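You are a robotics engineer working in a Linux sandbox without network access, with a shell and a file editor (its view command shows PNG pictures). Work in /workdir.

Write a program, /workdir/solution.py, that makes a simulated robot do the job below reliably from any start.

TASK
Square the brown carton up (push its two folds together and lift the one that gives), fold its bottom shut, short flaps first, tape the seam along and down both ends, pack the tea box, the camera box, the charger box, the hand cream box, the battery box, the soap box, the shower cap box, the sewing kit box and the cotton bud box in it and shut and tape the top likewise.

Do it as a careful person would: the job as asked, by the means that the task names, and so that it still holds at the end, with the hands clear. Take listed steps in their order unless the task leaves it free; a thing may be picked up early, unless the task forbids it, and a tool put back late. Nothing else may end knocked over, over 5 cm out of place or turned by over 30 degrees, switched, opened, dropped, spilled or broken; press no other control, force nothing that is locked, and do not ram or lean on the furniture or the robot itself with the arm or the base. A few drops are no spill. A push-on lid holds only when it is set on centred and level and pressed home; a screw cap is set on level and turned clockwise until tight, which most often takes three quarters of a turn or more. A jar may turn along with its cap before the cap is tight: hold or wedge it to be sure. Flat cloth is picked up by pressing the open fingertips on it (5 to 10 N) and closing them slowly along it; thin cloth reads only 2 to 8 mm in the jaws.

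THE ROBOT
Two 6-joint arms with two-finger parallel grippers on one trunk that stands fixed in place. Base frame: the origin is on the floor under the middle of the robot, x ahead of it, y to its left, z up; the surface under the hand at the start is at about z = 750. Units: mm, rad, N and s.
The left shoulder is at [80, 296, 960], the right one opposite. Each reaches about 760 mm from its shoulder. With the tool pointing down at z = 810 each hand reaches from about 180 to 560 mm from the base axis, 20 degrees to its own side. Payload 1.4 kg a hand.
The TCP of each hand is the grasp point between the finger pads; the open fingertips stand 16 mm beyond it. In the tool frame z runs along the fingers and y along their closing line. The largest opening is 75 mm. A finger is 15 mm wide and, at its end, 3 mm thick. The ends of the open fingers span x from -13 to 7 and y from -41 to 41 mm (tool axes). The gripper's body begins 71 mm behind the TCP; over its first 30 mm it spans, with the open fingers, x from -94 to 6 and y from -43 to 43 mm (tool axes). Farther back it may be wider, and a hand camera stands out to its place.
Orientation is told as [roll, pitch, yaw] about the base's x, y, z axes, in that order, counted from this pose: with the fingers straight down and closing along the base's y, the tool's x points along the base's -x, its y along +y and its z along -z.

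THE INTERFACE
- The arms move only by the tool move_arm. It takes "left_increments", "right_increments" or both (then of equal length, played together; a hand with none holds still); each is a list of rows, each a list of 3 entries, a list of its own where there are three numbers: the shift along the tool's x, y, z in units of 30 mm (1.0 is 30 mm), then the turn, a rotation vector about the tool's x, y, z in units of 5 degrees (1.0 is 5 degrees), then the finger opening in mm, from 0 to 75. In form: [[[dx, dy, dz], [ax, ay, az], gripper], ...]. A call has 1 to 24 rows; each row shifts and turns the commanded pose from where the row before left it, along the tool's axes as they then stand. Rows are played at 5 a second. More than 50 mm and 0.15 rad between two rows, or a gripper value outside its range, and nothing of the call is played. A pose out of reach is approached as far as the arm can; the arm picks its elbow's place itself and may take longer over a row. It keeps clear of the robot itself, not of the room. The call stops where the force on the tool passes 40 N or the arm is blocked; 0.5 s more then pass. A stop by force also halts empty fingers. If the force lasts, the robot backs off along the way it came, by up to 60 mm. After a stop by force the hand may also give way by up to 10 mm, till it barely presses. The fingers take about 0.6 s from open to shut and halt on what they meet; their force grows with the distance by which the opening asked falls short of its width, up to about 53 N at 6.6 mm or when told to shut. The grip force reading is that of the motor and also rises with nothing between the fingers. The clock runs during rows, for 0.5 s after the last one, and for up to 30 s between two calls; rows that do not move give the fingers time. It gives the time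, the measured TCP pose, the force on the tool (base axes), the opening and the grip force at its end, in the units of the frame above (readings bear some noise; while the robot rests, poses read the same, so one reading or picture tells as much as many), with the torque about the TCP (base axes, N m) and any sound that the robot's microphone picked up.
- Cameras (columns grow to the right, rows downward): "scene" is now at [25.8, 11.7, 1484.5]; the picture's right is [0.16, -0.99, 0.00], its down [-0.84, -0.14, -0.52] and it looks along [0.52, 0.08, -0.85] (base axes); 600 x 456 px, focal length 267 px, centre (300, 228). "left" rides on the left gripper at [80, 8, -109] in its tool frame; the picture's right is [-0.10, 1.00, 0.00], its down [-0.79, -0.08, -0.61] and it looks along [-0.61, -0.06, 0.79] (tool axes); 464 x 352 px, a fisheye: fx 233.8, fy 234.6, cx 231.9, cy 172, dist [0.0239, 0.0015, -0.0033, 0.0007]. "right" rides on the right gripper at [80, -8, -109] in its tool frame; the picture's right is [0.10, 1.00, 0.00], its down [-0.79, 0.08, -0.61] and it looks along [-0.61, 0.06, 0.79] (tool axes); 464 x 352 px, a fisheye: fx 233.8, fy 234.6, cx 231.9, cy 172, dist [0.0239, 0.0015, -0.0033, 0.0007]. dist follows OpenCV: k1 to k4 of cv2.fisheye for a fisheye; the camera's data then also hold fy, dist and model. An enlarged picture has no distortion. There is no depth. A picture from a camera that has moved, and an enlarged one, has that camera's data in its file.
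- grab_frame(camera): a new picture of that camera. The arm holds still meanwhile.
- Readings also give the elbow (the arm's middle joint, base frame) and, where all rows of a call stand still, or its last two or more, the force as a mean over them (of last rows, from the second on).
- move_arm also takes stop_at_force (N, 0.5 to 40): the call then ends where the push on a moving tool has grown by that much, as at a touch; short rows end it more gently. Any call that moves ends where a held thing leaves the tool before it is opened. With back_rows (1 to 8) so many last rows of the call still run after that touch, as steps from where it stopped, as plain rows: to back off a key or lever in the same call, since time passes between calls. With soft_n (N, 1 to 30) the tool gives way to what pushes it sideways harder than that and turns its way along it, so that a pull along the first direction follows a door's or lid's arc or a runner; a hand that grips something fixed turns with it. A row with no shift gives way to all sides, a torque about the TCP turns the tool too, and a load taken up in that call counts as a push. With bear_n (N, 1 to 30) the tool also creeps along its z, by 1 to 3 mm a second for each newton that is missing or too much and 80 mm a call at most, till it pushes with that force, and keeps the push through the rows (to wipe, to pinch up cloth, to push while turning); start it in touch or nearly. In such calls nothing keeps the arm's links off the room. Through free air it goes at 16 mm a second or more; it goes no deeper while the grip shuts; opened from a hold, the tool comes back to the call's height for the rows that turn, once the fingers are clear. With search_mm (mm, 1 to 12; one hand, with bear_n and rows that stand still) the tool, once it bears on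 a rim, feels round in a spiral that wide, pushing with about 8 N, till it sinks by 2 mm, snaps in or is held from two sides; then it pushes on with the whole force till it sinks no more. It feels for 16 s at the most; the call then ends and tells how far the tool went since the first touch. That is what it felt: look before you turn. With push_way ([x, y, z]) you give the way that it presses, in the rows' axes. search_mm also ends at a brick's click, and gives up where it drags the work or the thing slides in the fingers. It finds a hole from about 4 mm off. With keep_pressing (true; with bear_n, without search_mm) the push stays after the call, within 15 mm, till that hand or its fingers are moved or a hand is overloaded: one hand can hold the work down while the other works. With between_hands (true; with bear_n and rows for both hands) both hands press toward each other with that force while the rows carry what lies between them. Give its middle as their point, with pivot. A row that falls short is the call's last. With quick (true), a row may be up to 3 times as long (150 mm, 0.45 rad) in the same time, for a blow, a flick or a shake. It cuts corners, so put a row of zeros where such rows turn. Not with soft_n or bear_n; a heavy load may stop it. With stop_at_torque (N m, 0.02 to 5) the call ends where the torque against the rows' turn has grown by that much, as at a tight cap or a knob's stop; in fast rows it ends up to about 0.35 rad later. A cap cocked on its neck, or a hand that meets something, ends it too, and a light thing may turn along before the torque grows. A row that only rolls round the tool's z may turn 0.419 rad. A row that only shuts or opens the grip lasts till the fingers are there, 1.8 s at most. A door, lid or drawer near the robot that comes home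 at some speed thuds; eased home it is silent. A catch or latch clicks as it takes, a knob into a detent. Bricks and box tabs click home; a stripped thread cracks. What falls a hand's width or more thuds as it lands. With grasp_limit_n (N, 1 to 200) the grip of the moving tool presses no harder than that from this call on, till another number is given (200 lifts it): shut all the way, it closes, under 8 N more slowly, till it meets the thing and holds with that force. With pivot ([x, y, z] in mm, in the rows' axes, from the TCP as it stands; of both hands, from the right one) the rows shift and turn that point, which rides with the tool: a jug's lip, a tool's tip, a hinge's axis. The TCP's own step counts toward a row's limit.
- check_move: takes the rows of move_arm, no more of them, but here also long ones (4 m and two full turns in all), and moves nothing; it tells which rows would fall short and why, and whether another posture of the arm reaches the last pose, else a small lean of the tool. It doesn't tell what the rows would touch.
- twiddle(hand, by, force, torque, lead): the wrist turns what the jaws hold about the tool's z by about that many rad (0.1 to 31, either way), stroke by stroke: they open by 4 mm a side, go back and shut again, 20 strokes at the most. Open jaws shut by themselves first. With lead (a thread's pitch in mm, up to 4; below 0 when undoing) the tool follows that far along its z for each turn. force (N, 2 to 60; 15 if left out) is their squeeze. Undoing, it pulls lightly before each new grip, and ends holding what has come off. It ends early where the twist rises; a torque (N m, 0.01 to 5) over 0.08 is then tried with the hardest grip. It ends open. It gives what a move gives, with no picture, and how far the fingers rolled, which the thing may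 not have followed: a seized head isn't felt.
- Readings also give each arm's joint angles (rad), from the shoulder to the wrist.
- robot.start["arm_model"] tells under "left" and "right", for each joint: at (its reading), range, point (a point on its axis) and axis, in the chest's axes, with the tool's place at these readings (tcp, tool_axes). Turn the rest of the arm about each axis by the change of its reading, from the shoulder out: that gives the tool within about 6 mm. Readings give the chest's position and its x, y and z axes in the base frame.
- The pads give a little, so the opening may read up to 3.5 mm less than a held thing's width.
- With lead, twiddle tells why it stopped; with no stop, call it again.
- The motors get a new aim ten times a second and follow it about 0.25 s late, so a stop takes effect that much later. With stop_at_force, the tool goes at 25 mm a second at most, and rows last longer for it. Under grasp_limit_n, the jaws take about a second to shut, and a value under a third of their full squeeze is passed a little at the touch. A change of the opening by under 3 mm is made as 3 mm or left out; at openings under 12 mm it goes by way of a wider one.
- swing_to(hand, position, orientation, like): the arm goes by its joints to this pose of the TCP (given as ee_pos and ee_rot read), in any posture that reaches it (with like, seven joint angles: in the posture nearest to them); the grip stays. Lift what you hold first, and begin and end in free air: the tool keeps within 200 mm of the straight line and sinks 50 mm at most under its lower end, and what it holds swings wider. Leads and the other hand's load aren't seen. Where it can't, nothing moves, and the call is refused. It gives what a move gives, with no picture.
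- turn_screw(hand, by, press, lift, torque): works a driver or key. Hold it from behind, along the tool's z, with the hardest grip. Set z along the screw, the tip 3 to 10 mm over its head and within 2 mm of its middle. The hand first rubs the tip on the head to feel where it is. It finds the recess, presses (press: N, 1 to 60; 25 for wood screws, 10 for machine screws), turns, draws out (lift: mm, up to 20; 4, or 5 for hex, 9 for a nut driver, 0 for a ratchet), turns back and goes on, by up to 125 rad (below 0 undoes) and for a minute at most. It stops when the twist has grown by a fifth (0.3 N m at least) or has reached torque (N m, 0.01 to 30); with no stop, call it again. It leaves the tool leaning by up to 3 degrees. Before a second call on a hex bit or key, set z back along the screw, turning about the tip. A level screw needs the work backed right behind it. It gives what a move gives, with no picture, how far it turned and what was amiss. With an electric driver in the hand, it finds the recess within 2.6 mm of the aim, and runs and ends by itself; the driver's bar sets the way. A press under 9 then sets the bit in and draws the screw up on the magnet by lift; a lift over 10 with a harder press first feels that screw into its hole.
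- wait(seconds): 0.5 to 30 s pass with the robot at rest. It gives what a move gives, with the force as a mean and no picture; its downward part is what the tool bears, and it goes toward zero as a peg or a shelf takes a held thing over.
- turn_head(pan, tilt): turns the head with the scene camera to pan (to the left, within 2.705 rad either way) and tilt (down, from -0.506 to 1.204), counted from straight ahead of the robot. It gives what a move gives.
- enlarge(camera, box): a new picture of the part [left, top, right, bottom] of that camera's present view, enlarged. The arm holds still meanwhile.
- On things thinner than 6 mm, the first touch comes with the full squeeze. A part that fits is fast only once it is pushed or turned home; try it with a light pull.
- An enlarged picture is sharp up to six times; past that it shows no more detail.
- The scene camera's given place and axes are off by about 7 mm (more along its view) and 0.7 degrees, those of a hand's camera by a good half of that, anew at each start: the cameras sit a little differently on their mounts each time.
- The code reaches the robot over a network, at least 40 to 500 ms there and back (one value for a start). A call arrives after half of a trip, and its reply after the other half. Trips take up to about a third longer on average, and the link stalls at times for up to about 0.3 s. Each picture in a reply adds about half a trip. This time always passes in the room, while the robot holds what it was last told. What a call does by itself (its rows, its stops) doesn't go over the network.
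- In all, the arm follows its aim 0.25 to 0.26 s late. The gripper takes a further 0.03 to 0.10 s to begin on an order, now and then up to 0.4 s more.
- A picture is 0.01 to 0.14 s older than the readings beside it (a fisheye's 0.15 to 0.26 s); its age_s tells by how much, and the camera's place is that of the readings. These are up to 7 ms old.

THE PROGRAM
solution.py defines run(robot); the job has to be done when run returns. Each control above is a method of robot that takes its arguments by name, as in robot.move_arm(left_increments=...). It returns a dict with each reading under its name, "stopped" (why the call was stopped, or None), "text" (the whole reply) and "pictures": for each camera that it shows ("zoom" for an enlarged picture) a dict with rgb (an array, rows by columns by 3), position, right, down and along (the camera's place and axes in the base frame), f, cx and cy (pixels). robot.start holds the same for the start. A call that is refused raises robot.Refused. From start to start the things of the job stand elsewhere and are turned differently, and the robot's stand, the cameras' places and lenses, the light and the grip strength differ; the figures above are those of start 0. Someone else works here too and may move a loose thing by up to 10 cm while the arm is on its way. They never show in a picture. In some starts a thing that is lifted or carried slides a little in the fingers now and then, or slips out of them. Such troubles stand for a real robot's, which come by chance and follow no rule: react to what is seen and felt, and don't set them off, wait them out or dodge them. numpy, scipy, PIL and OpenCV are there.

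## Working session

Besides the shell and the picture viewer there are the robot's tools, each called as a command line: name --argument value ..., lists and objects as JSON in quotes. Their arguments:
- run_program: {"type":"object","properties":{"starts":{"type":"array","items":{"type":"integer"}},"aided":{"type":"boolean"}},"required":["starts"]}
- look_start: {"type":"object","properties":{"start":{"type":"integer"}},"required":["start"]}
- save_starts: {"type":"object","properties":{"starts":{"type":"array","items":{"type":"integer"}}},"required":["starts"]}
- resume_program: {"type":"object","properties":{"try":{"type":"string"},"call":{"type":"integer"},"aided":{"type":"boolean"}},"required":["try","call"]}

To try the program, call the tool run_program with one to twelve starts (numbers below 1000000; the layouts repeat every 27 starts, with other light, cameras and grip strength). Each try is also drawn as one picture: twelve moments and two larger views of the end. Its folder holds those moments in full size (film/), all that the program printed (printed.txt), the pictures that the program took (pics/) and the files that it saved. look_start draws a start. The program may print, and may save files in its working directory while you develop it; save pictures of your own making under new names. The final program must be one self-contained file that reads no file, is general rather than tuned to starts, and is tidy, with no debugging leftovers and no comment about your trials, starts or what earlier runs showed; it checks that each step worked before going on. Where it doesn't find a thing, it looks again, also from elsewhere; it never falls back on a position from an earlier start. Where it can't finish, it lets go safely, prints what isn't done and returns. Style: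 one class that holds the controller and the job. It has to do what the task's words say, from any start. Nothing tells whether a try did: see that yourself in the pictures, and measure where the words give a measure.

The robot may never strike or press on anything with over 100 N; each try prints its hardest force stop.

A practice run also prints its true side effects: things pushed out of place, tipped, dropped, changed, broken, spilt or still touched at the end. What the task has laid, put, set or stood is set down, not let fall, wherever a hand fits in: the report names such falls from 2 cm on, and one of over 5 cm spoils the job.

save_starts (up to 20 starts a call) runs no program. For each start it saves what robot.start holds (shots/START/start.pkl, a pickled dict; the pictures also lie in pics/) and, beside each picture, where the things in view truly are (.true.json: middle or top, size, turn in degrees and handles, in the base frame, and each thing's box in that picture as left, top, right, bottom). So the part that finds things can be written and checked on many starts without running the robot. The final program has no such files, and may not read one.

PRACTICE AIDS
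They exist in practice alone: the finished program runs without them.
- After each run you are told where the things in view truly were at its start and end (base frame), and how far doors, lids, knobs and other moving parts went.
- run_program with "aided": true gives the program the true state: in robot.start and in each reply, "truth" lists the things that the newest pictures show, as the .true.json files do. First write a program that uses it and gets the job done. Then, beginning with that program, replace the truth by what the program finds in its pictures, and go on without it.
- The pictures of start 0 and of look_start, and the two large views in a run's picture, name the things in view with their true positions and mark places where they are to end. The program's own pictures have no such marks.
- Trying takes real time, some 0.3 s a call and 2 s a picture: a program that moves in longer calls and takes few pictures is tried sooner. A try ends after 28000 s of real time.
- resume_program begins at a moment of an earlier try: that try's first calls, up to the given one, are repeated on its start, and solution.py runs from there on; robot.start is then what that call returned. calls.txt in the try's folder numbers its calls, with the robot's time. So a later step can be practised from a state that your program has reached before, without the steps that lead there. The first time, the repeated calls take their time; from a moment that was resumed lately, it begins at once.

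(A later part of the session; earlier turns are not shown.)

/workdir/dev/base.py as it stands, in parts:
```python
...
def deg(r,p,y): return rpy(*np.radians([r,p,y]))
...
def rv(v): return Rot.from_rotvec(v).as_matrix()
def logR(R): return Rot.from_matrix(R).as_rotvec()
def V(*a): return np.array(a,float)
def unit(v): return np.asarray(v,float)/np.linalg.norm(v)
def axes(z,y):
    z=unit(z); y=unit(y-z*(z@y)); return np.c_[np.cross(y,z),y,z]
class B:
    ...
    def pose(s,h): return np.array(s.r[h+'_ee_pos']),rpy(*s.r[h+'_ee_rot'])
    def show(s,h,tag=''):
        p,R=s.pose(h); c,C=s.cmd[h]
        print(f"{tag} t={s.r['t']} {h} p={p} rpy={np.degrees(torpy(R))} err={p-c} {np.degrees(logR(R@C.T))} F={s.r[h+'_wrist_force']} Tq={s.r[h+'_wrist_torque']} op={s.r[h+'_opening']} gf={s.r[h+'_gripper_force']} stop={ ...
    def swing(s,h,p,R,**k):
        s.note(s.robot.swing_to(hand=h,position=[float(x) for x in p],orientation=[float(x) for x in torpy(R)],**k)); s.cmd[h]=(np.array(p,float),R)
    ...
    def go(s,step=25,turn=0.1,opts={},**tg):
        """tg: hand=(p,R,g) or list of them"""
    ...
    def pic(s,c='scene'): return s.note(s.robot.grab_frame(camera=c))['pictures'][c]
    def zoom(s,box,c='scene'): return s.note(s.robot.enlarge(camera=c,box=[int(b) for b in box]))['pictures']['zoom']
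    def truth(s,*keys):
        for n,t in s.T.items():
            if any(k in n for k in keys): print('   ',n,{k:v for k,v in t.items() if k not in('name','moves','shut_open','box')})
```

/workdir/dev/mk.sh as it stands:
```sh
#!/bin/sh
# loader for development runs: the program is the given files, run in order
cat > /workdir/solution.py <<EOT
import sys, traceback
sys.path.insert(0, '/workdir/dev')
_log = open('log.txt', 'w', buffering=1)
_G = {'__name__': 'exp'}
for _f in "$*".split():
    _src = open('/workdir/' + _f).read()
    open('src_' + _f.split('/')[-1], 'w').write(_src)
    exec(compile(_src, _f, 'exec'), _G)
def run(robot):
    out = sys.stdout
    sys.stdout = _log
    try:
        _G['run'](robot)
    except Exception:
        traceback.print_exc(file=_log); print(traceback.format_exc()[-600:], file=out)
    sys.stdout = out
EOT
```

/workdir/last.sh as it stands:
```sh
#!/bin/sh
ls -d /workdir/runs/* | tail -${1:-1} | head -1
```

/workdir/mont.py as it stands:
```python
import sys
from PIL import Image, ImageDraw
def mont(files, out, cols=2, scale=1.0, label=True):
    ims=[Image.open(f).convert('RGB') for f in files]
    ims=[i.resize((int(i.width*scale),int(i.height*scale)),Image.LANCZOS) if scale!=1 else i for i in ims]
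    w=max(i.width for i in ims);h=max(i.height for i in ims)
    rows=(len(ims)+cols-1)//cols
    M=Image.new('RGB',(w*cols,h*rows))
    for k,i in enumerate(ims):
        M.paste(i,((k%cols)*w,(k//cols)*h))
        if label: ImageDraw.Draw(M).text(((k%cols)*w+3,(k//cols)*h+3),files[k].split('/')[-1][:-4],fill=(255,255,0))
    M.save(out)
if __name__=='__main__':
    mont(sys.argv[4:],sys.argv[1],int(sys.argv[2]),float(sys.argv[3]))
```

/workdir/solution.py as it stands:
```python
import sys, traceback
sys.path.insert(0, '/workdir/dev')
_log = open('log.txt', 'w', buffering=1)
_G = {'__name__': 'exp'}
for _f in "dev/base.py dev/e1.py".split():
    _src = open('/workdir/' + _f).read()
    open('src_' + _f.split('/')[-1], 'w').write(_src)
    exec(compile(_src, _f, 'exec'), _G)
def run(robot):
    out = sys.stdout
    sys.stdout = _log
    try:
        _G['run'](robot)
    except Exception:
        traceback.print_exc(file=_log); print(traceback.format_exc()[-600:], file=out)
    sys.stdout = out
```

View /workdir/tmp/a.png

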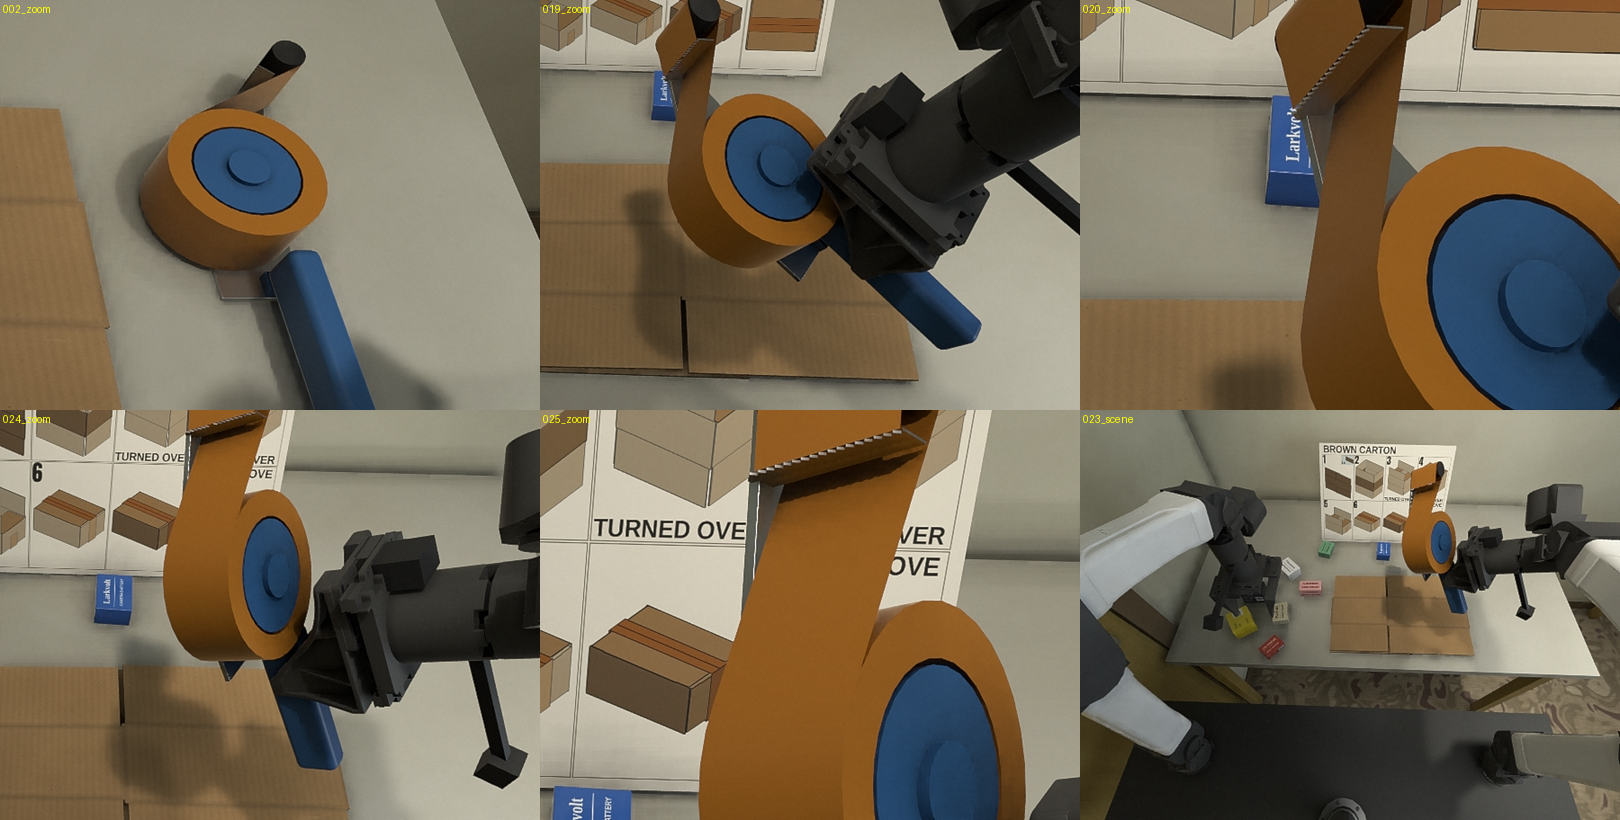

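View /workdir/tmp/b.png

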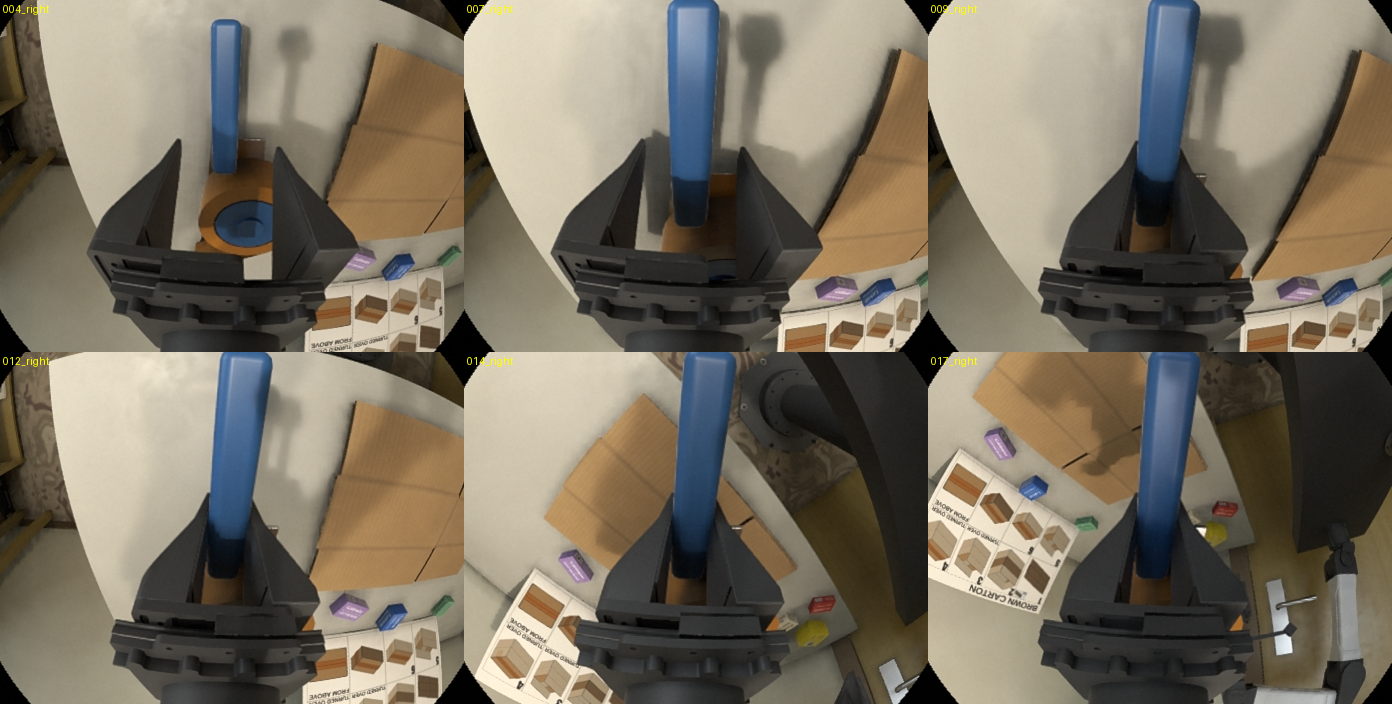

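```bash
cd /workdir; D=$(./last.sh); cat $D/calls.txt | tr '\n' ';'; cat > dev/e1.py <<'EOF'
def proj(c,P):
    d=np.asarray(P,float)-c['position']; x,y,z=d@c['right'],d@c['down'],d@c['along']
    return np.array([c['cx']+c['f']*x/z,c['cy']+c['f']*y/z])
def run(robot):
    s=B(robot); s.grip['right']=0
    c=s.pic()
    def zo(P,w):
        u=proj(c,P); s.zoom([u[0]-w,u[1]-w*.76,u[0]+w,u[1]+w*.76])
    for p,R in [(V(250,-200,1000),deg(0,-15,75)),(V(300,-200,1080),deg(15,-20,80)),(V(330,-220,1100),deg(35,-20,85))]:
        s.go(right=(p,R),step=15); s.show('right')
        s.pic(); s.truth('gun')
        p,R=s.pose('right')
        zo(p+R@V(-70,20,-30),130); zo(p+R@V(-195,10,0),50)
EOF
dev/mk.sh dev/base.py dev/e1.py
```

```text
1 1.6 s move_arm;2 1.6 s enlarge;3 4.0 s move_arm;4 4.1 s grab_frame;5 6.3 s move_arm;6 6.4 s grab_frame;7 8.2 s move_arm;8 8.2 s grab_frame;9 11.7 s move_arm;10 11.7 s grab_frame;11 15.9 s move_arm;12 16.0 s grab_frame;13 18.0 s move_arm;14 18.1 s grab_frame;15 18.2 s grab_frame;16 18.3 s enlarge;17 18.4 s enlarge;18 20.2 s move_arm;19 20.2 s grab_frame;20 20.3 s grab_frame;21 20.4 s enlarge;22 20.5 s enlarge;
```

resume_program --try "runs/006_start1" --call 14 --aided true

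```text
start 1: the program ran to its end; ended at 23 s after 13 calls; force stops 0; side effects: post gun is still touched; picture: runs/007_start1/film.png
truly, at the start (base frame, mm): brown carton middle [470.0, -60.0, 752.0], turned -90.0 degrees; tea box middle [409.0, 318.0, 773.0], turned -147.0 degrees; brown carton inside top [425.0, -60.0, 838.0], turned -90.0 degrees; camera box middle [517.0, 304.0, 772.0], turned 94.0 degrees; charger box middle [616.0, 211.0, 767.0], turned -134.0 degrees; hand cream box middle [540.0, 130.0, 768.0], turned -87.0 degrees; battery box middle [711.0, -104.0, 764.0], turned -3.0 degrees; soap box middle [449.0, 214.0, 762.0], turned 11.0 degrees; shower cap box middle [713.0, 95.0, 762.0], turned -14.0 degrees; sewing kit box middle [340.0, 221.0, 760.0], turned 140.0 degrees; cotton bud box middle [660.0, -239.0, 761.0], turned 65.0 degrees; blue tape gun middle [488.0, -461.0, 779.0], turned 2.0 degrees; brown carton back bottom flap middle [376.0, -230.0, 762.0], turned to 0.0 degrees (shut 90.0, open 0.0); brown carton left bottom flap middle [380.0, -25.0, 759.0], turned to 0.0 degrees (shut 90.0, open 0.0); brown carton left wall middle [470.0, -25.0, 759.0], turned to 2.0 degrees (shut 90.0, open 0.0); brown carton front bottom flap middle [376.0, -60.0, 752.0], turned to 0.0 degrees (shut 90.0, open 0.0)
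truly, at the end (base frame, mm): brown carton middle [470.0, -60.0, 752.0], turned -90.0 degrees; tea box middle [409.0, 318.0, 773.0], turned -147.0 degrees; brown carton inside top [425.0, -60.0, 838.0], turned -90.0 degrees; camera box middle [517.0, 304.0, 772.0], turned 94.0 degrees; charger box middle [616.0, 211.0, 767.0], turned -134.0 degrees; hand cream box middle [540.0, 130.0, 768.0], turned -87.0 degrees; battery box middle [711.0, -104.0, 764.0], turned -3.0 degrees; soap box middle [449.0, 214.0, 762.0], turned 11.0 degrees; shower cap box middle [713.0, 95.0, 762.0], turned -14.0 degrees; sewing kit box middle [340.0, 221.0, 760.0], turned 140.0 degrees; cotton bud box middle [660.0, -239.0, 761.0], turned 65.0 degrees; blue tape gun middle [281.0, -141.0, 1067.0], turned 78.0 degrees; brown carton back bottom flap middle [376.0, -230.0, 762.0], turned to 0.0 degrees (shut 90.0, open 0.0); brown carton left bottom flap middle [380.0, -25.0, 759.0], turned to 0.0 degrees (shut 90.0, open 0.0); brown carton back wall middle [470.0, -230.0, 762.0], turned to 178.0 degrees (shut 90.0, open 0.0); brown carton front bottom flap middle [376.0, -60.0, 752.0], turned to 0.0 degrees (shut 90.0, open 0.0)
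truly, parts that move: brown carton back bottom flap turns from 90 (shut) to 0 (open) degrees: 0 at the start, 0 to 0 on the way, 0 at the end; brown carton left bottom flap turns from 90 (shut) to 0 (open) degrees: 0 at the start, 0 to 0 on the way, 0 at the end; brown carton left wall turns from 90 (shut) to 0 (open) degrees: 2 at the start, 2 to 2 on the way, 2 at the end; brown carton front bottom flap turns from 90 (shut) to 0 (open) degrees: 0 at the start, 0 to 0 on the way, 0 at the end; brown carton left top flap turns from 90 (shut) to 0 (open) degrees: 0 at the start, 0 to 0 on the way, 0 at the end; brown carton back wall turns from 90 (shut) to 0 (open) degrees: 178 at the start, 178 to 178 on the way, 178 at the end; brown carton back top flap turns from 90 (shut) to 0 (open) degrees: 0 at the start, 0 to 0 on the way, 0 at the end
```

```bash
cd /workdir; D=$(./last.sh); cat $D/log.txt; ls $D/pics/*.png | xargs -n1 basename | tr '\n' ' '; python3 mont.py tmp/a.png 2 1 $(ls $D/pics/*zoom.png | tail -6)
```

```text
 t=20.0 right p=[ 259.1 -198.3 1005.2] rpy=[ -2.18 -16.39  75.57] err=[9.1 1.7 5.2] [ 0.81 -2.38 -0.02] F=[2.9, 0.6, -1.4] Tq=[-0.36, 0.02, -0.03] op=21.8 gf=55.8 stop=None
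    blue tape gun {'centre': [261.0, -139.0, 1016.0], 'size': [307.0, 125.0, 58.0], 'yaw': 73.0, 'tilt': 15, 'foot_top_z': [946.0, 1086.0], 'handles': [[251.0, -230.0, 992.0]]}
 t=21.9 right p=[ 286.3 -201.6 1051.5] rpy=[  4.53 -18.62  79.98] err=[-13.7  -1.6 -28.5] [-3.07 -9.5  -3.48] F=[-2.8, -0.2, -6.1] Tq=[-0.42, -0.07, -0.02] op=21.8 gf=55.4 stop=None
    blue tape gun {'centre': [280.0, -141.0, 1067.0], 'size': [307.0, 125.0, 58.0], 'yaw': 78.0, 'tilt': 18, 'foot_top_z': [990.0, 1145.0], 'handles': [[278.0, -232.0, 1039.0]]}
 t=23.0 right p=[ 286.9 -201.3 1051. ] rpy=[  5.1  -18.79  79.93] err=[-43.1  18.7 -49. ] [ -4.88 -27.85 -14.9 ] F=[-2.4, -0.6, -7.4] Tq=[-0.41, -0.07, -0.07] op=21.8 gf=56.2 stop=None
    blue tape gun {'centre': [281.0, -141.0, 1067.0], 'size': [307.0, 125.0, 58.0], 'yaw': 78.0, 'tilt': 18, 'foot_top_z': [989.0, 1145.0], 'handles': [[279.0, -231.0, 1038.0]]}
018_right.png 019_scene.png 021_scene.png 022_zoom.png 023_zoom.png 025_scene.png 026_zoom.png 027_zoom.png 029_scene.png 030_zoom.png 031_zoom.png 
```

View /workdir/tmp/a.png

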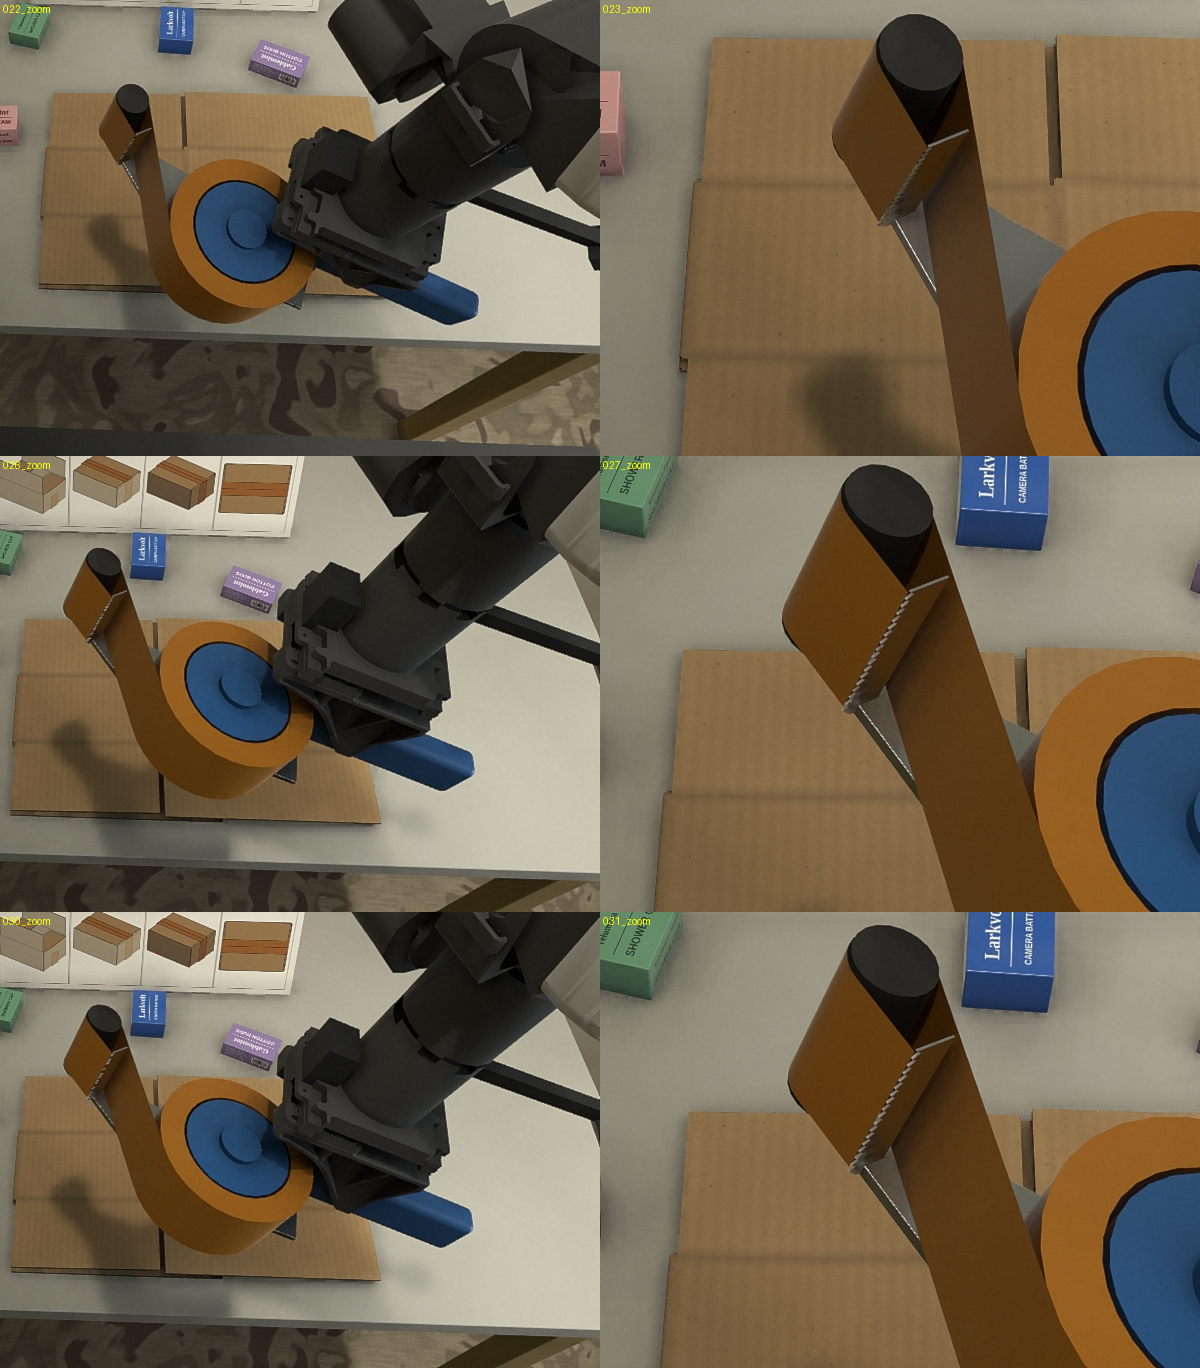

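```bash
cd /workdir; cat > dev/vis.py <<'EOF'
import numpy as np, json, cv2
from PIL import Image
def load(path):
    c=json.load(open(path[:-4]+'.json'))
    c={k:(np.array(v) if isinstance(v,list) else v) for k,v in c.items()}
    c['rgb']=np.array(Image.open(path).convert('RGB')); return c
def proj(c,P):
    d=np.asarray(P,float)-c['position']; x,y,z=d@c['right'],d@c['down'],d@c['along']
    if 'dist' in c and c.get('model')=='fisheye':
        r=np.hypot(x,y)+1e-9; t=np.arctan2(r,z); k=c['dist']; td=t*(1+k[0]*t**2+k[1]*t**4+k[2]*t**6+k[3]*t**8)
        return np.stack([c['cx']+c['f']*td*x/r,c['cy']+c['fy']*td*y/r],-1)
    return np.stack([c['cx']+c['f']*x/z,c['cy']+c['f']*y/z],-1)
def ray(c,uv):
    uv=np.asarray(uv,float); x=(uv[...,0]-c['cx'])/c['f']; y=(uv[...,1]-c['cy'])/c.get('fy',c['f']); z=np.ones_like(x)
    if c.get('model')=='fisheye':
        td=np.hypot(x,y)+1e-9; t=td.copy(); k=c['dist']
        for _ in range(8): t=td/(1+k[0]*t**2+k[1]*t**4+k[2]*t**6+k[3]*t**8)
        x,y,z=x/td*np.sin(t),y/td*np.sin(t),np.cos(t)
    d=x[...,None]*c['right']+y[...,None]*c['down']+z[...,None]*c['along']
    return d/np.linalg.norm(d,axis=-1,keepdims=True)
def hit(c,uv,z):
    d=ray(c,uv); return c['position']+d*((z-c['position'][2])/d[...,2])[...,None]
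def rect(c,o,a,b,ra,rb,s=3,grid=20):
    A=np.arange(ra[0],ra[1],1/s); B=np.arange(rb[1],rb[0],-1/s)
    P=np.asarray(o)+A[None,:,None]*np.asarray(a)+B[:,None,None]*np.asarray(b)
    uv=(proj(c,P)-.5).astype(np.float32)
    im=cv2.remap(c['rgb'],uv[...,0],uv[...,1],cv2.INTER_CUBIC)
    if grid:
        ov=im.copy()
        for g in range(int(np.ceil(ra[0]/grid))*grid,int(ra[1]),grid):
            x=int((g-ra[0])*s); cv2.line(ov,(x,0),(x,im.shape[0]),(0,255,0),1); cv2.putText(im,str(g),(x+2,12),0,.35,(255,255,255)); cv2.putText(ov,str(g),(x+2,12),0,.35,(255,255,255))
        for g in range(int(np.ceil(rb[0]/grid))*grid,int(rb[1]),grid):
            y=int((rb[1]-g)*s); cv2.line(ov,(0,y),(im.shape[1],y),(0,255,0),1); cv2.putText(im,str(g),(2,y-2),0,.35,(255,255,255)); cv2.putText(ov,str(g),(2,y-2),0,.35,(255,255,255))
        im=cv2.addWeighted(im,.75,ov,.25,0)
    return im
def save(im,p): Image.fromarray(im).save(p)
EOF
python3 - <<'EOF'
import sys; sys.path.insert(0,'dev')
from vis import *; from base import *
c=load('runs/006_start1/pics/002_zoom.png')
a=V(np.cos(.035),np.sin(.035),0); b=V(-a[1],a[0],0)
i1=rect(c,V(488,-461,808),a,b,(-170,170),(-80,80),4)
c=load('runs/007_start1/pics/022_zoom.png')
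R=deg(-1,-15,73); a=-R[:,0]; b=R[:,1]; n=-R[:,2]
i2=rect(c,V(261,-139,1016)+29*n,a,b,(-170,170),(-80,80),4)
save(np.vstack([i1,i2]),'tmp/a.png')
EOF
```

```text
(no output)
```

View /workdir/tmp/a.png

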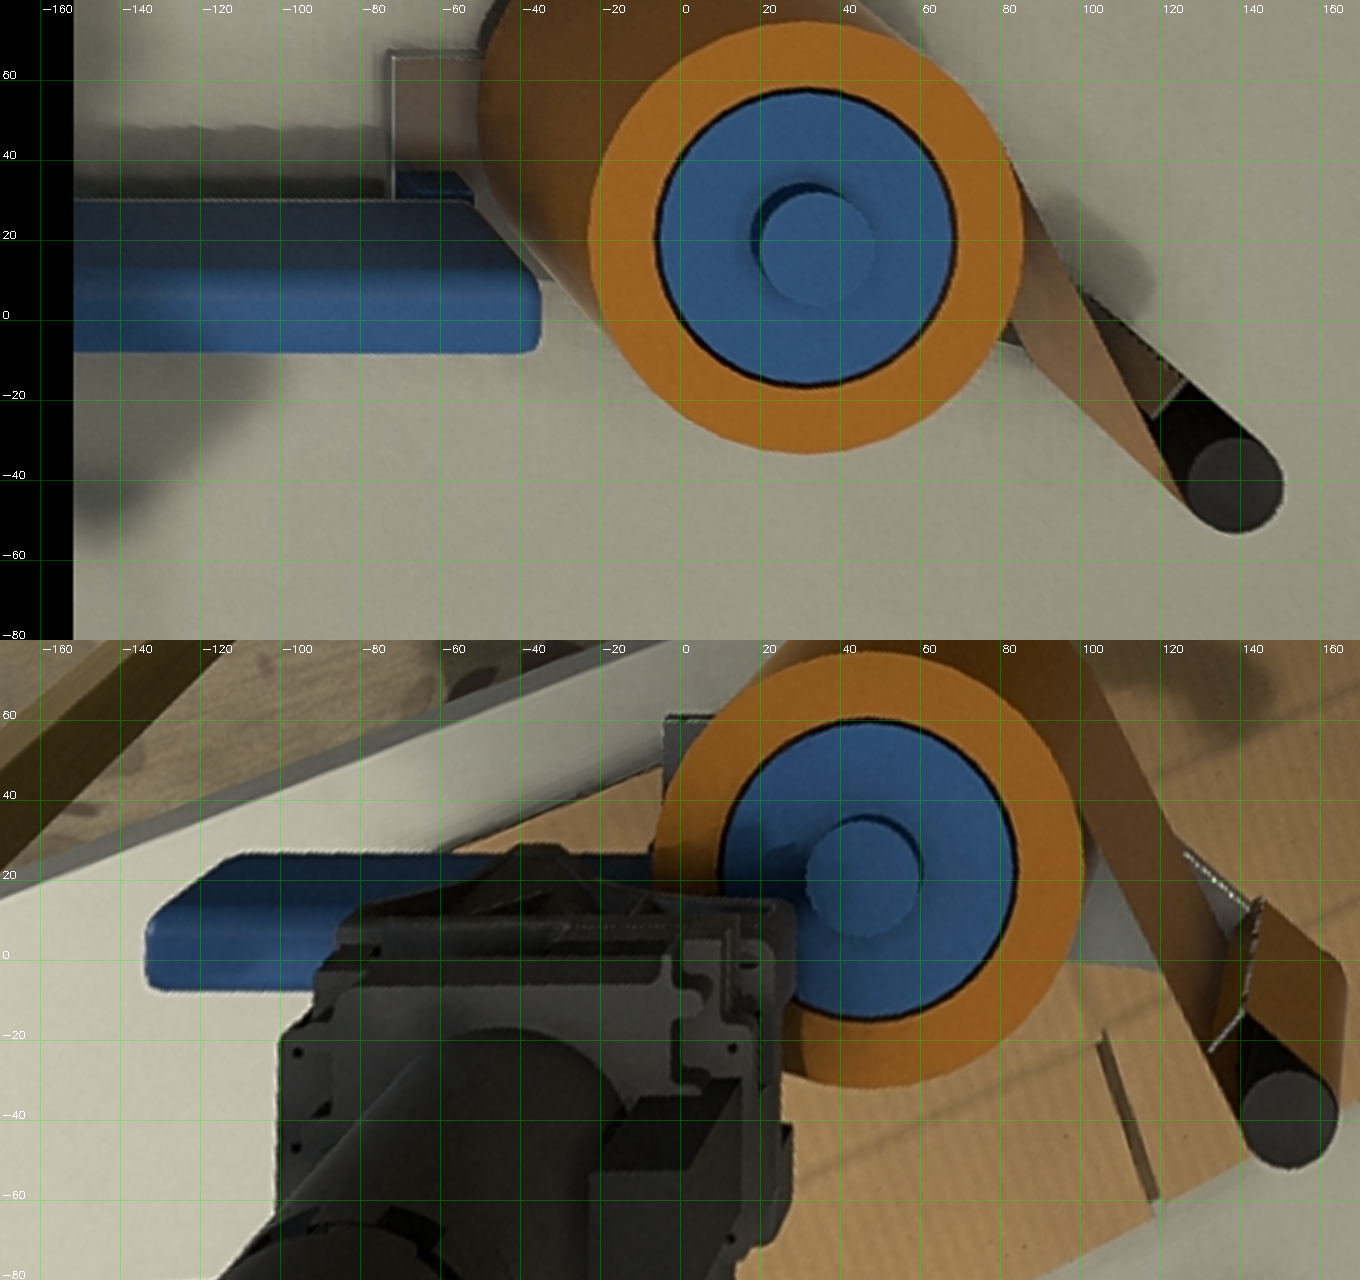

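```bash
cd /workdir
cat > dev/e1.py <<'EOF'
def proj(c,P):
    d=np.asarray(P,float)-c['position']; x,y,z=d@c['right'],d@c['down'],d@c['along']
    return np.array([c['cx']+c['f']*x/z,c['cy']+c['f']*y/z])
def run(robot):
    s=B(robot)
    c=s.r['pictures']['scene']
    def zo(P,w):
        u=proj(c,P); s.zoom([u[0]-w,u[1]-w*.76,u[0]+w,u[1]+w*.76])
    s.swing('left',V(250,480,1000),deg(0,0,0))
    P=V(400,-60,900); d=unit(P-c['position'])
    z=unit(V(0,1,0)-d*d[1])
    out=[]
    for R in (axes(z,-d),axes(z,np.cross(z,-d))):
      for g in (0,75):
        try: s.swing('right',P+z*60,R)
        except Exception as e: print(e); continue
        s.go(right=(None,None,g)); s.show('right')
        p,Q=s.pose('right'); zo(p-Q[:,2]*90,110); out.append((p,Q))
    pickle.dump(out,open('poses.pkl','wb'))
EOF
dev/mk.sh dev/base.py dev/e1.py
```

```text
(no output)
```

run_program --starts '[1]'

```text
start 1: the program ran to its end; ended at 8 s after 9 calls; force stops 1, the hardest at 93 N; side effects: none; picture: runs/008_start1/film.png
truly, at the start (base frame, mm): brown carton middle [470.0, -60.0, 752.0], turned -90.0 degrees; tea box middle [409.0, 318.0, 773.0], turned -147.0 degrees; brown carton inside top [425.0, -60.0, 838.0], turned -90.0 degrees; camera box middle [517.0, 304.0, 772.0], turned 94.0 degrees; charger box middle [616.0, 211.0, 767.0], turned -134.0 degrees; hand cream box middle [540.0, 130.0, 768.0], turned -87.0 degrees; battery box middle [711.0, -104.0, 764.0], turned -3.0 degrees; soap box middle [449.0, 214.0, 762.0], turned 11.0 degrees; shower cap box middle [713.0, 95.0, 762.0], turned -14.0 degrees; sewing kit box middle [340.0, 221.0, 760.0], turned 140.0 degrees; cotton bud box middle [660.0, -239.0, 761.0], turned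 65.0 degrees; blue tape gun middle [488.0, -461.0, 779.0], turned 2.0 degrees; brown carton back bottom flap middle [376.0, -230.0, 762.0], turned to 0.0 degrees (shut 90.0, open 0.0); brown carton left bottom flap middle [380.0, -25.0, 759.0], turned to 0.0 degrees (shut 90.0, open 0.0); brown carton left wall middle [470.0, -25.0, 759.0], turned to 2.0 degrees (shut 90.0, open 0.0); brown carton front bottom flap middle [376.0, -60.0, 752.0], turned to 0.0 degrees (shut 90.0, open 0.0)
truly, at the end (base frame, mm): brown carton middle [470.0, -60.0, 752.0], turned -90.0 degrees; tea box middle [409.0, 318.0, 773.0], turned -147.0 degrees; brown carton inside top [425.0, -60.0, 838.0], turned -90.0 degrees; camera box middle [517.0, 304.0, 772.0], turned 94.0 degrees; charger box middle [616.0, 211.0, 767.0], turned -134.0 degrees; hand cream box middle [540.0, 130.0, 768.0], turned -87.0 degrees; battery box middle [711.0, -104.0, 764.0], turned -3.0 degrees; soap box middle [449.0, 214.0, 762.0], turned 11.0 degrees; shower cap box middle [713.0, 95.0, 762.0], turned -14.0 degrees; sewing kit box middle [340.0, 221.0, 760.0], turned 140.0 degrees; cotton bud box middle [660.0, -239.0, 761.0], turned 65.0 degrees; brown carton left bottom flap middle [380.0, -25.0, 759.0], turned to 0.0 degrees (shut 90.0, open 0.0); brown carton left wall middle [470.0, -25.0, 759.0], turned to 2.0 degrees (shut 90.0, open 0.0); brown carton front bottom flap middle [376.0, -60.0, 752.0], turned to 0.0 degrees (shut 90.0, open 0.0); brown carton left top flap middle [560.0, -25.0, 759.0], turned to 0.0 degrees (shut 90.0, open 0.0); brown carton front top flap middle [564.0, -60.0, 752.0], turned to 0.0 degrees (shut 90.0, open 0.0)
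truly, parts that move: brown carton back bottom flap turns from 90 (shut) to 0 (open) degrees: 0 at the start, 0 to 0 on the way, 0 at the end; brown carton left bottom flap turns from 90 (shut) to 0 (open) degrees: 0 at the start, 0 to 0 on the way, 0 at the end; brown carton left wall turns from 90 (shut) to 0 (open) degrees: 2 at the start, 2 to 2 on the way, 2 at the end; brown carton front bottom flap turns from 90 (shut) to 0 (open) degrees: 0 at the start, 0 to 0 on the way, 0 at the end; brown carton back wall turns from 90 (shut) to 0 (open) degrees: 178 at the start, 178 to 178 on the way, 178 at the end; brown carton back top flap turns from 90 (shut) to 0 (open) degrees: 0 at the start, 0 to 0 on the way, 0 at the end; brown carton left top flap turns from 90 (shut) to 0 (open) degrees: 0 at the start, 0 to 0 on the way, 0 at the end; brown carton front top flap turns from 90 (shut) to 0 (open) degrees: 0 at the start, 0 to 0 on the way, 0 at the end
```

```bash
cd /workdir; D=$(./last.sh); cat $D/log.txt; python3 - $D <<'EOF'
import sys,glob; sys.path.insert(0,'dev')
from vis import *; from base import *
D=sys.argv[1]; ims=[]
for f,(p,R) in zip(sorted(glob.glob(D+'/pics/*zoom.png')),pickle.load(open(D+'/poses.pkl','rb'))):
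    c=load(f); d=unit(p-c['position'])
    side=abs(d@R[:,1])>.7
    ims.append(rect(c,p if side else p-R[:,0]*20,R[:,2],R[:,0] if side else R[:,1],(-260,40),(-130,110),2.5))
save(np.vstack([np.hstack(ims[i:i+2]) for i in range(0,len(ims),2)]),'tmp/a.png')
EOF
```

```text
 t=5.0 right p=[405.6   0.5 899.8] rpy=[ 85.2  -33.63  -0.52] err=[2.69 0.74 4.33] [ 0.29 -0.9  -0.32] F=[-0.4, -0.4, 1.8] Tq=[-0.04, 0.03, -0.05] op=0.0 gf=43.2 stop=None
 t=7.7 right p=[404.3   0.  898.6] rpy=[ 84.91 -33.12  -0.17] err=[1.39 0.24 3.13] [ 0.05 -0.38 -0.14] F=[0.2, 0.0, 1.5] Tq=[0.03, 0.02, -0.01] op=74.8 gf=0.1 stop=None
it found no way there; nothing moved
it found no way there; nothing moved
```

View /workdir/tmp/a.png

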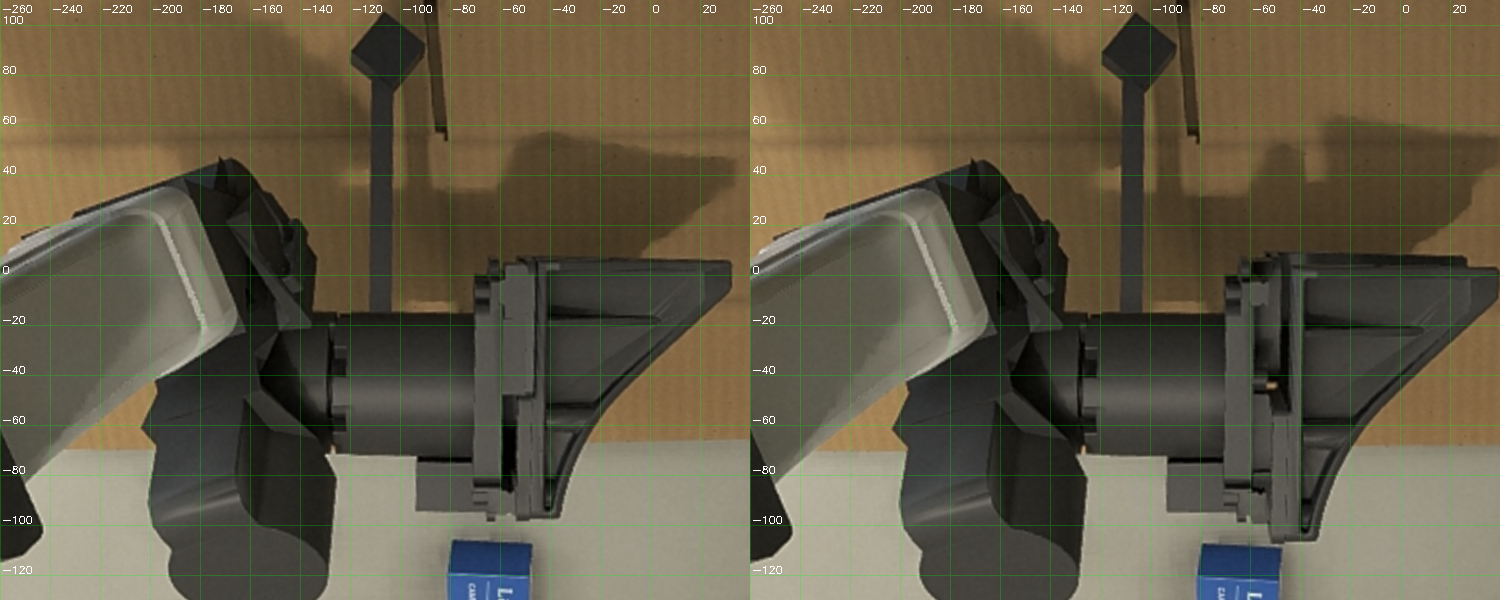

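```bash
cd /workdir; cat runs/008_start1/calls.txt | tr '\n' ';'; python3 - <<'EOF'
import json,glob
for s in [0,27,1,28,2,29,3,30,4,31,5,32,6,33,7,34]:
    T={}
    for c in ['scene','left','right']:
        for t in json.load(open(f'shots/{s}/pics/000_{c}.true.json'))['things']: T[t['name']]=t
    t=T['brown carton inside']; print(s,t['top'],t['yaw'],[(n[:6],t['centre'][:2]) for n,t in T.items() if 'carton' not in n][:4], list(T)[-1:])
EOF
python3 mont.py tmp/a.png 4 0.62 $(for i in 10 11 12 13 28 31 32 34; do echo shots/$i/pics/000_scene.png; done) runs/008_start1/film/0[3-6]*
```

```text
1 1.5 s swing_to;2 3.1 s swing_to;3 5.0 s move_arm;4 5.1 s enlarge;5 5.9 s swing_to;6 7.7 s move_arm;7 7.7 s enlarge;0 [331.0, -47.0, 838.0] -78.0 [('tea bo', [364.0, 145.0]), ('camera', [471.0, 197.0]), ('charge', [549.0, 112.0]), ('hand c', [350.0, 265.0])] ['brown carton back wall']
27 [331.0, -47.0, 838.0] -78.0 [('tea bo', [364.0, 145.0]), ('camera', [471.0, 197.0]), ('charge', [549.0, 111.0]), ('hand c', [350.0, 265.0])] ['brown carton back wall']
1 [425.0, -60.0, 838.0] -90.0 [('tea bo', [409.0, 318.0]), ('camera', [517.0, 304.0]), ('charge', [616.0, 211.0]), ('hand c', [540.0, 130.0])] ['brown carton front bottom flap']
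28 [425.0, -60.0, 838.0] -90.0 [('tea bo', [409.0, 318.0]), ('camera', [517.0, 304.0]), ('charge', [616.0, 211.0]), ('hand c', [540.0, 130.0])] ['brown carton left top flap']
2 [455.0, -137.0, 838.0] -83.0 [('tea bo', [472.0, 274.0]), ('camera', [668.0, 70.0]), ('charge', [589.0, 296.0]), ('hand c', [507.0, 61.0])] ['brown carton front top flap']
29 [455.0, -137.0, 838.0] -83.0 [('tea bo', [472.0, 274.0]), ('camera', [668.0, 70.0]), ('charge', [589.0, 296.0]), ('hand c', [507.0, 61.0])] ['brown carton back wall']
3 [412.0, -115.0, 838.0] -102.0 [('tea bo', [506.0, 286.0]), ('camera', [460.0, 153.0]), ('charge', [417.0, 258.0]), ('hand c', [543.0, 70.0])] ['brown carton left top flap']
30 [412.0, -115.0, 838.0] -102.0 [('tea bo', [506.0, 286.0]), ('camera', [460.0, 153.0]), ('charge', [417.0, 258.0]), ('hand c', [543.0, 70.0])] ['brown carton front top flap']
4 [293.0, -162.0, 838.0] -133.0 [('tea bo', [503.0, 205.0]), ('camera', [426.0, 61.0]), ('charge', [469.0, -40.0]), ('hand c', [606.0, -175.0])] ['brown carton back top flap']
31 [293.0, -162.0, 838.0] -133.0 [('tea bo', [503.0, 205.0]), ('camera', [426.0, 61.0]), ('charge', [469.0, -40.0]), ('hand c', [606.0, -175.0])] ['brown carton front bottom flap']
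5 [475.0, -110.0, 838.0] -90.0 [('tea bo', [450.0, 295.0]), ('camera', [707.0, 6.0]), ('charge', [509.0, 62.0]), ('hand c', [760.0, 132.0])] ['brown carton left top flap']
32 [475.0, -110.0, 838.0] -90.0 [('tea bo', [450.0, 295.0]), ('camera', [707.0, 6.0]), ('charge', [509.0, 62.0]), ('hand c', [760.0, 132.0])] ['brown carton left top flap']
6 [438.0, -30.0, 838.0] -75.0 [('tea bo', [408.0, 186.0]), ('camera', [494.0, 248.0]), ('charge', [591.0, 388.0]), ('hand c', [679.0, 226.0])] ['brown carton left top flap']
33 [438.0, -30.0, 838.0] -75.0 [('tea bo', [408.0, 186.0]), ('camera', [494.0, 248.0]), ('charge', [591.0, 388.0]), ('hand c', [679.0, 226.0])] ['brown carton back wall']
7 [332.0, 18.0, 838.0] -93.0 [('tea bo', [345.0, 465.0]), ('camera', [368.0, 332.0]), ('charge', [317.0, 197.0]), ('hand c', [516.0, 265.0])] ['brown carton back wall']
34 [332.0, 18.0, 838.0] -93.0 [('tea bo', [345.0, 465.0]), ('camera', [368.0, 332.0]), ('charge', [317.0, 197.0]), ('hand c', [516.0, 265.0])] ['brown carton back wall']
```

View /workdir/tmp/a.png

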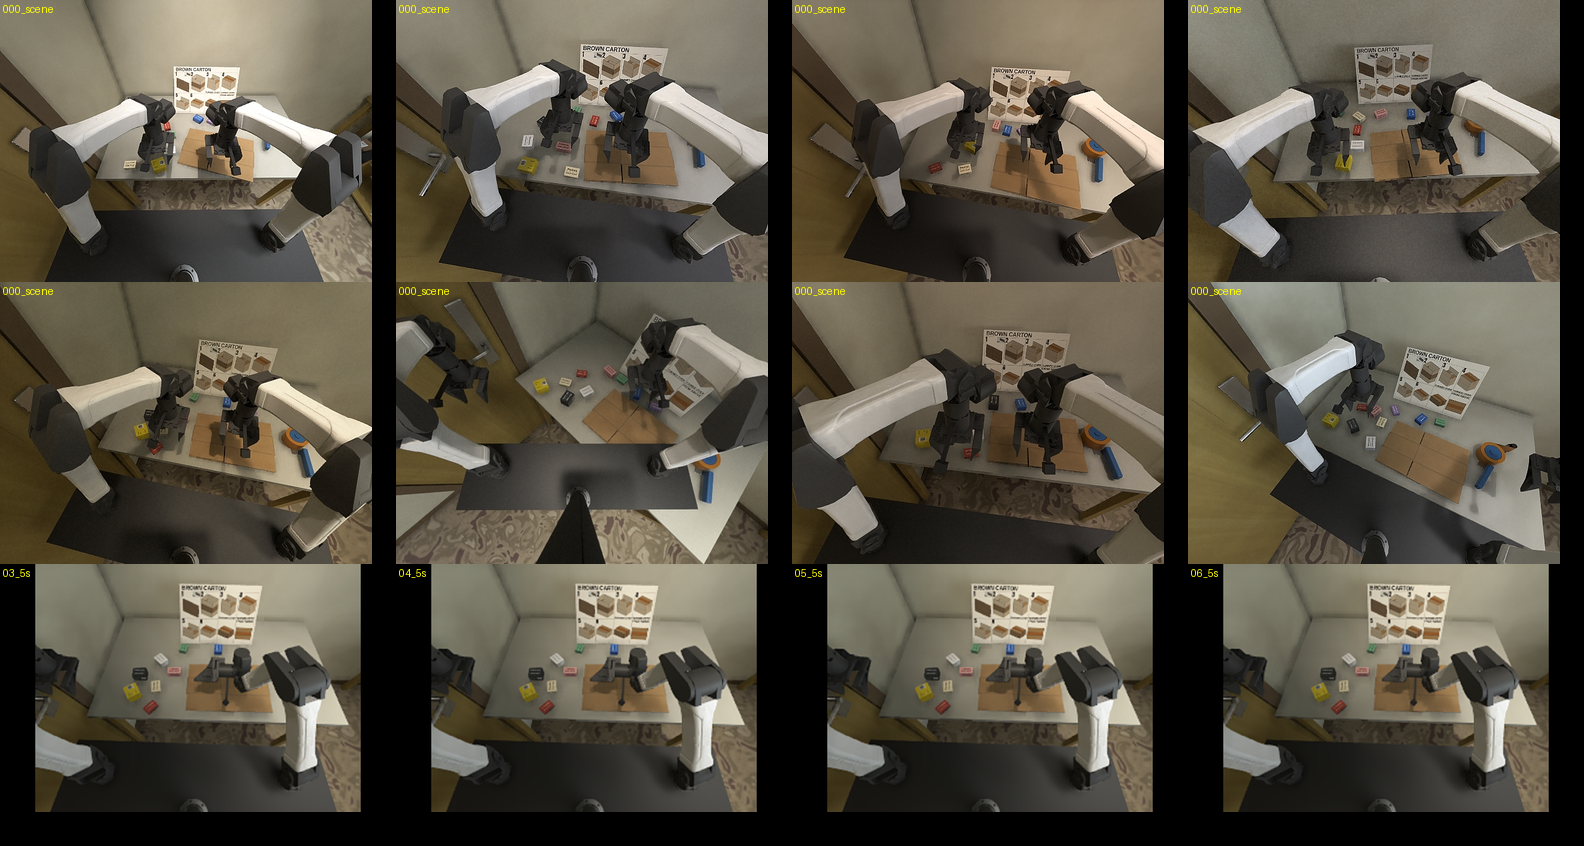

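```bash
cd /workdir
cat >> dev/base.py <<'EOF'
    def fine(s,tol=2.0,n=3,**tg):
        """move, then cancel the resting error"""
        s.go(**tg)
        want={h:s.cmd[h] for h in tg}
        for _ in range(n):
            new={}
            for h,(p,R) in want.items():
                q,Q=s.pose(h); e=p-q; w=logR(R@Q.T)
                if np.linalg.norm(e)>tol or np.linalg.norm(w)>0.02: new[h]=(s.cmd[h][0]+0.8*e,rv(0.8*w)@s.cmd[h][1])
            if not new: break
            s.go(**new)
    def ang(s):
        print('   ',{n.replace('brown carton ',''):t['now'] for n,t in s.T.items() if 'now' in t}, {k:s.T['brown carton'][k] for k in('centre','yaw','tilt')} if 'brown carton' in s.T else None); s.T={}
def tip(p,R): return (np.array(p,float)-17*R[:,2],R)
EOF
cat > dev/e1.py <<'EOF'
def run(robot):
    s=B(robot)
    RL=deg(-35,0,0); RR=deg(10,0,0)
    s.go(left=tip((440,75,850),RL)+(0,),right=tip((435,-365,850),RR)+(0,))
    s.fine(left=tip((440,72,770),RL),right=tip((435,-365,770),RR))
    s.show('left');s.show('right')
    s.go(step=5,left=(s.cmd['left'][0]+V(0,0,-24),),right=(s.cmd['right'][0]+V(0,0,-24),))
    s.show('left');s.show('right');s.pic('left');s.pic('right')
    s.go(step=5,left=(s.cmd['left'][0]+V(0,-16,0),),right=(s.cmd['right'][0]+V(0,28,0),))
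    s.show('left');s.show('right');s.pic('left');s.pic('right');s.ang()
    for a in (10,20,40,60,90):
        t=np.radians(a)
        s.go(step=8,right=tip((435,-180-158*np.cos(t),752+158*np.sin(t)),deg(10+a*.4,0,0)))
        s.show('left');s.show('right');s.pic();s.ang()
    s.go(step=8,right=tip((435,-290,900),deg(40,0,0)))
    s.pic();s.ang()
EOF
dev/mk.sh dev/base.py dev/e1.py
```

```text
(no output)
```

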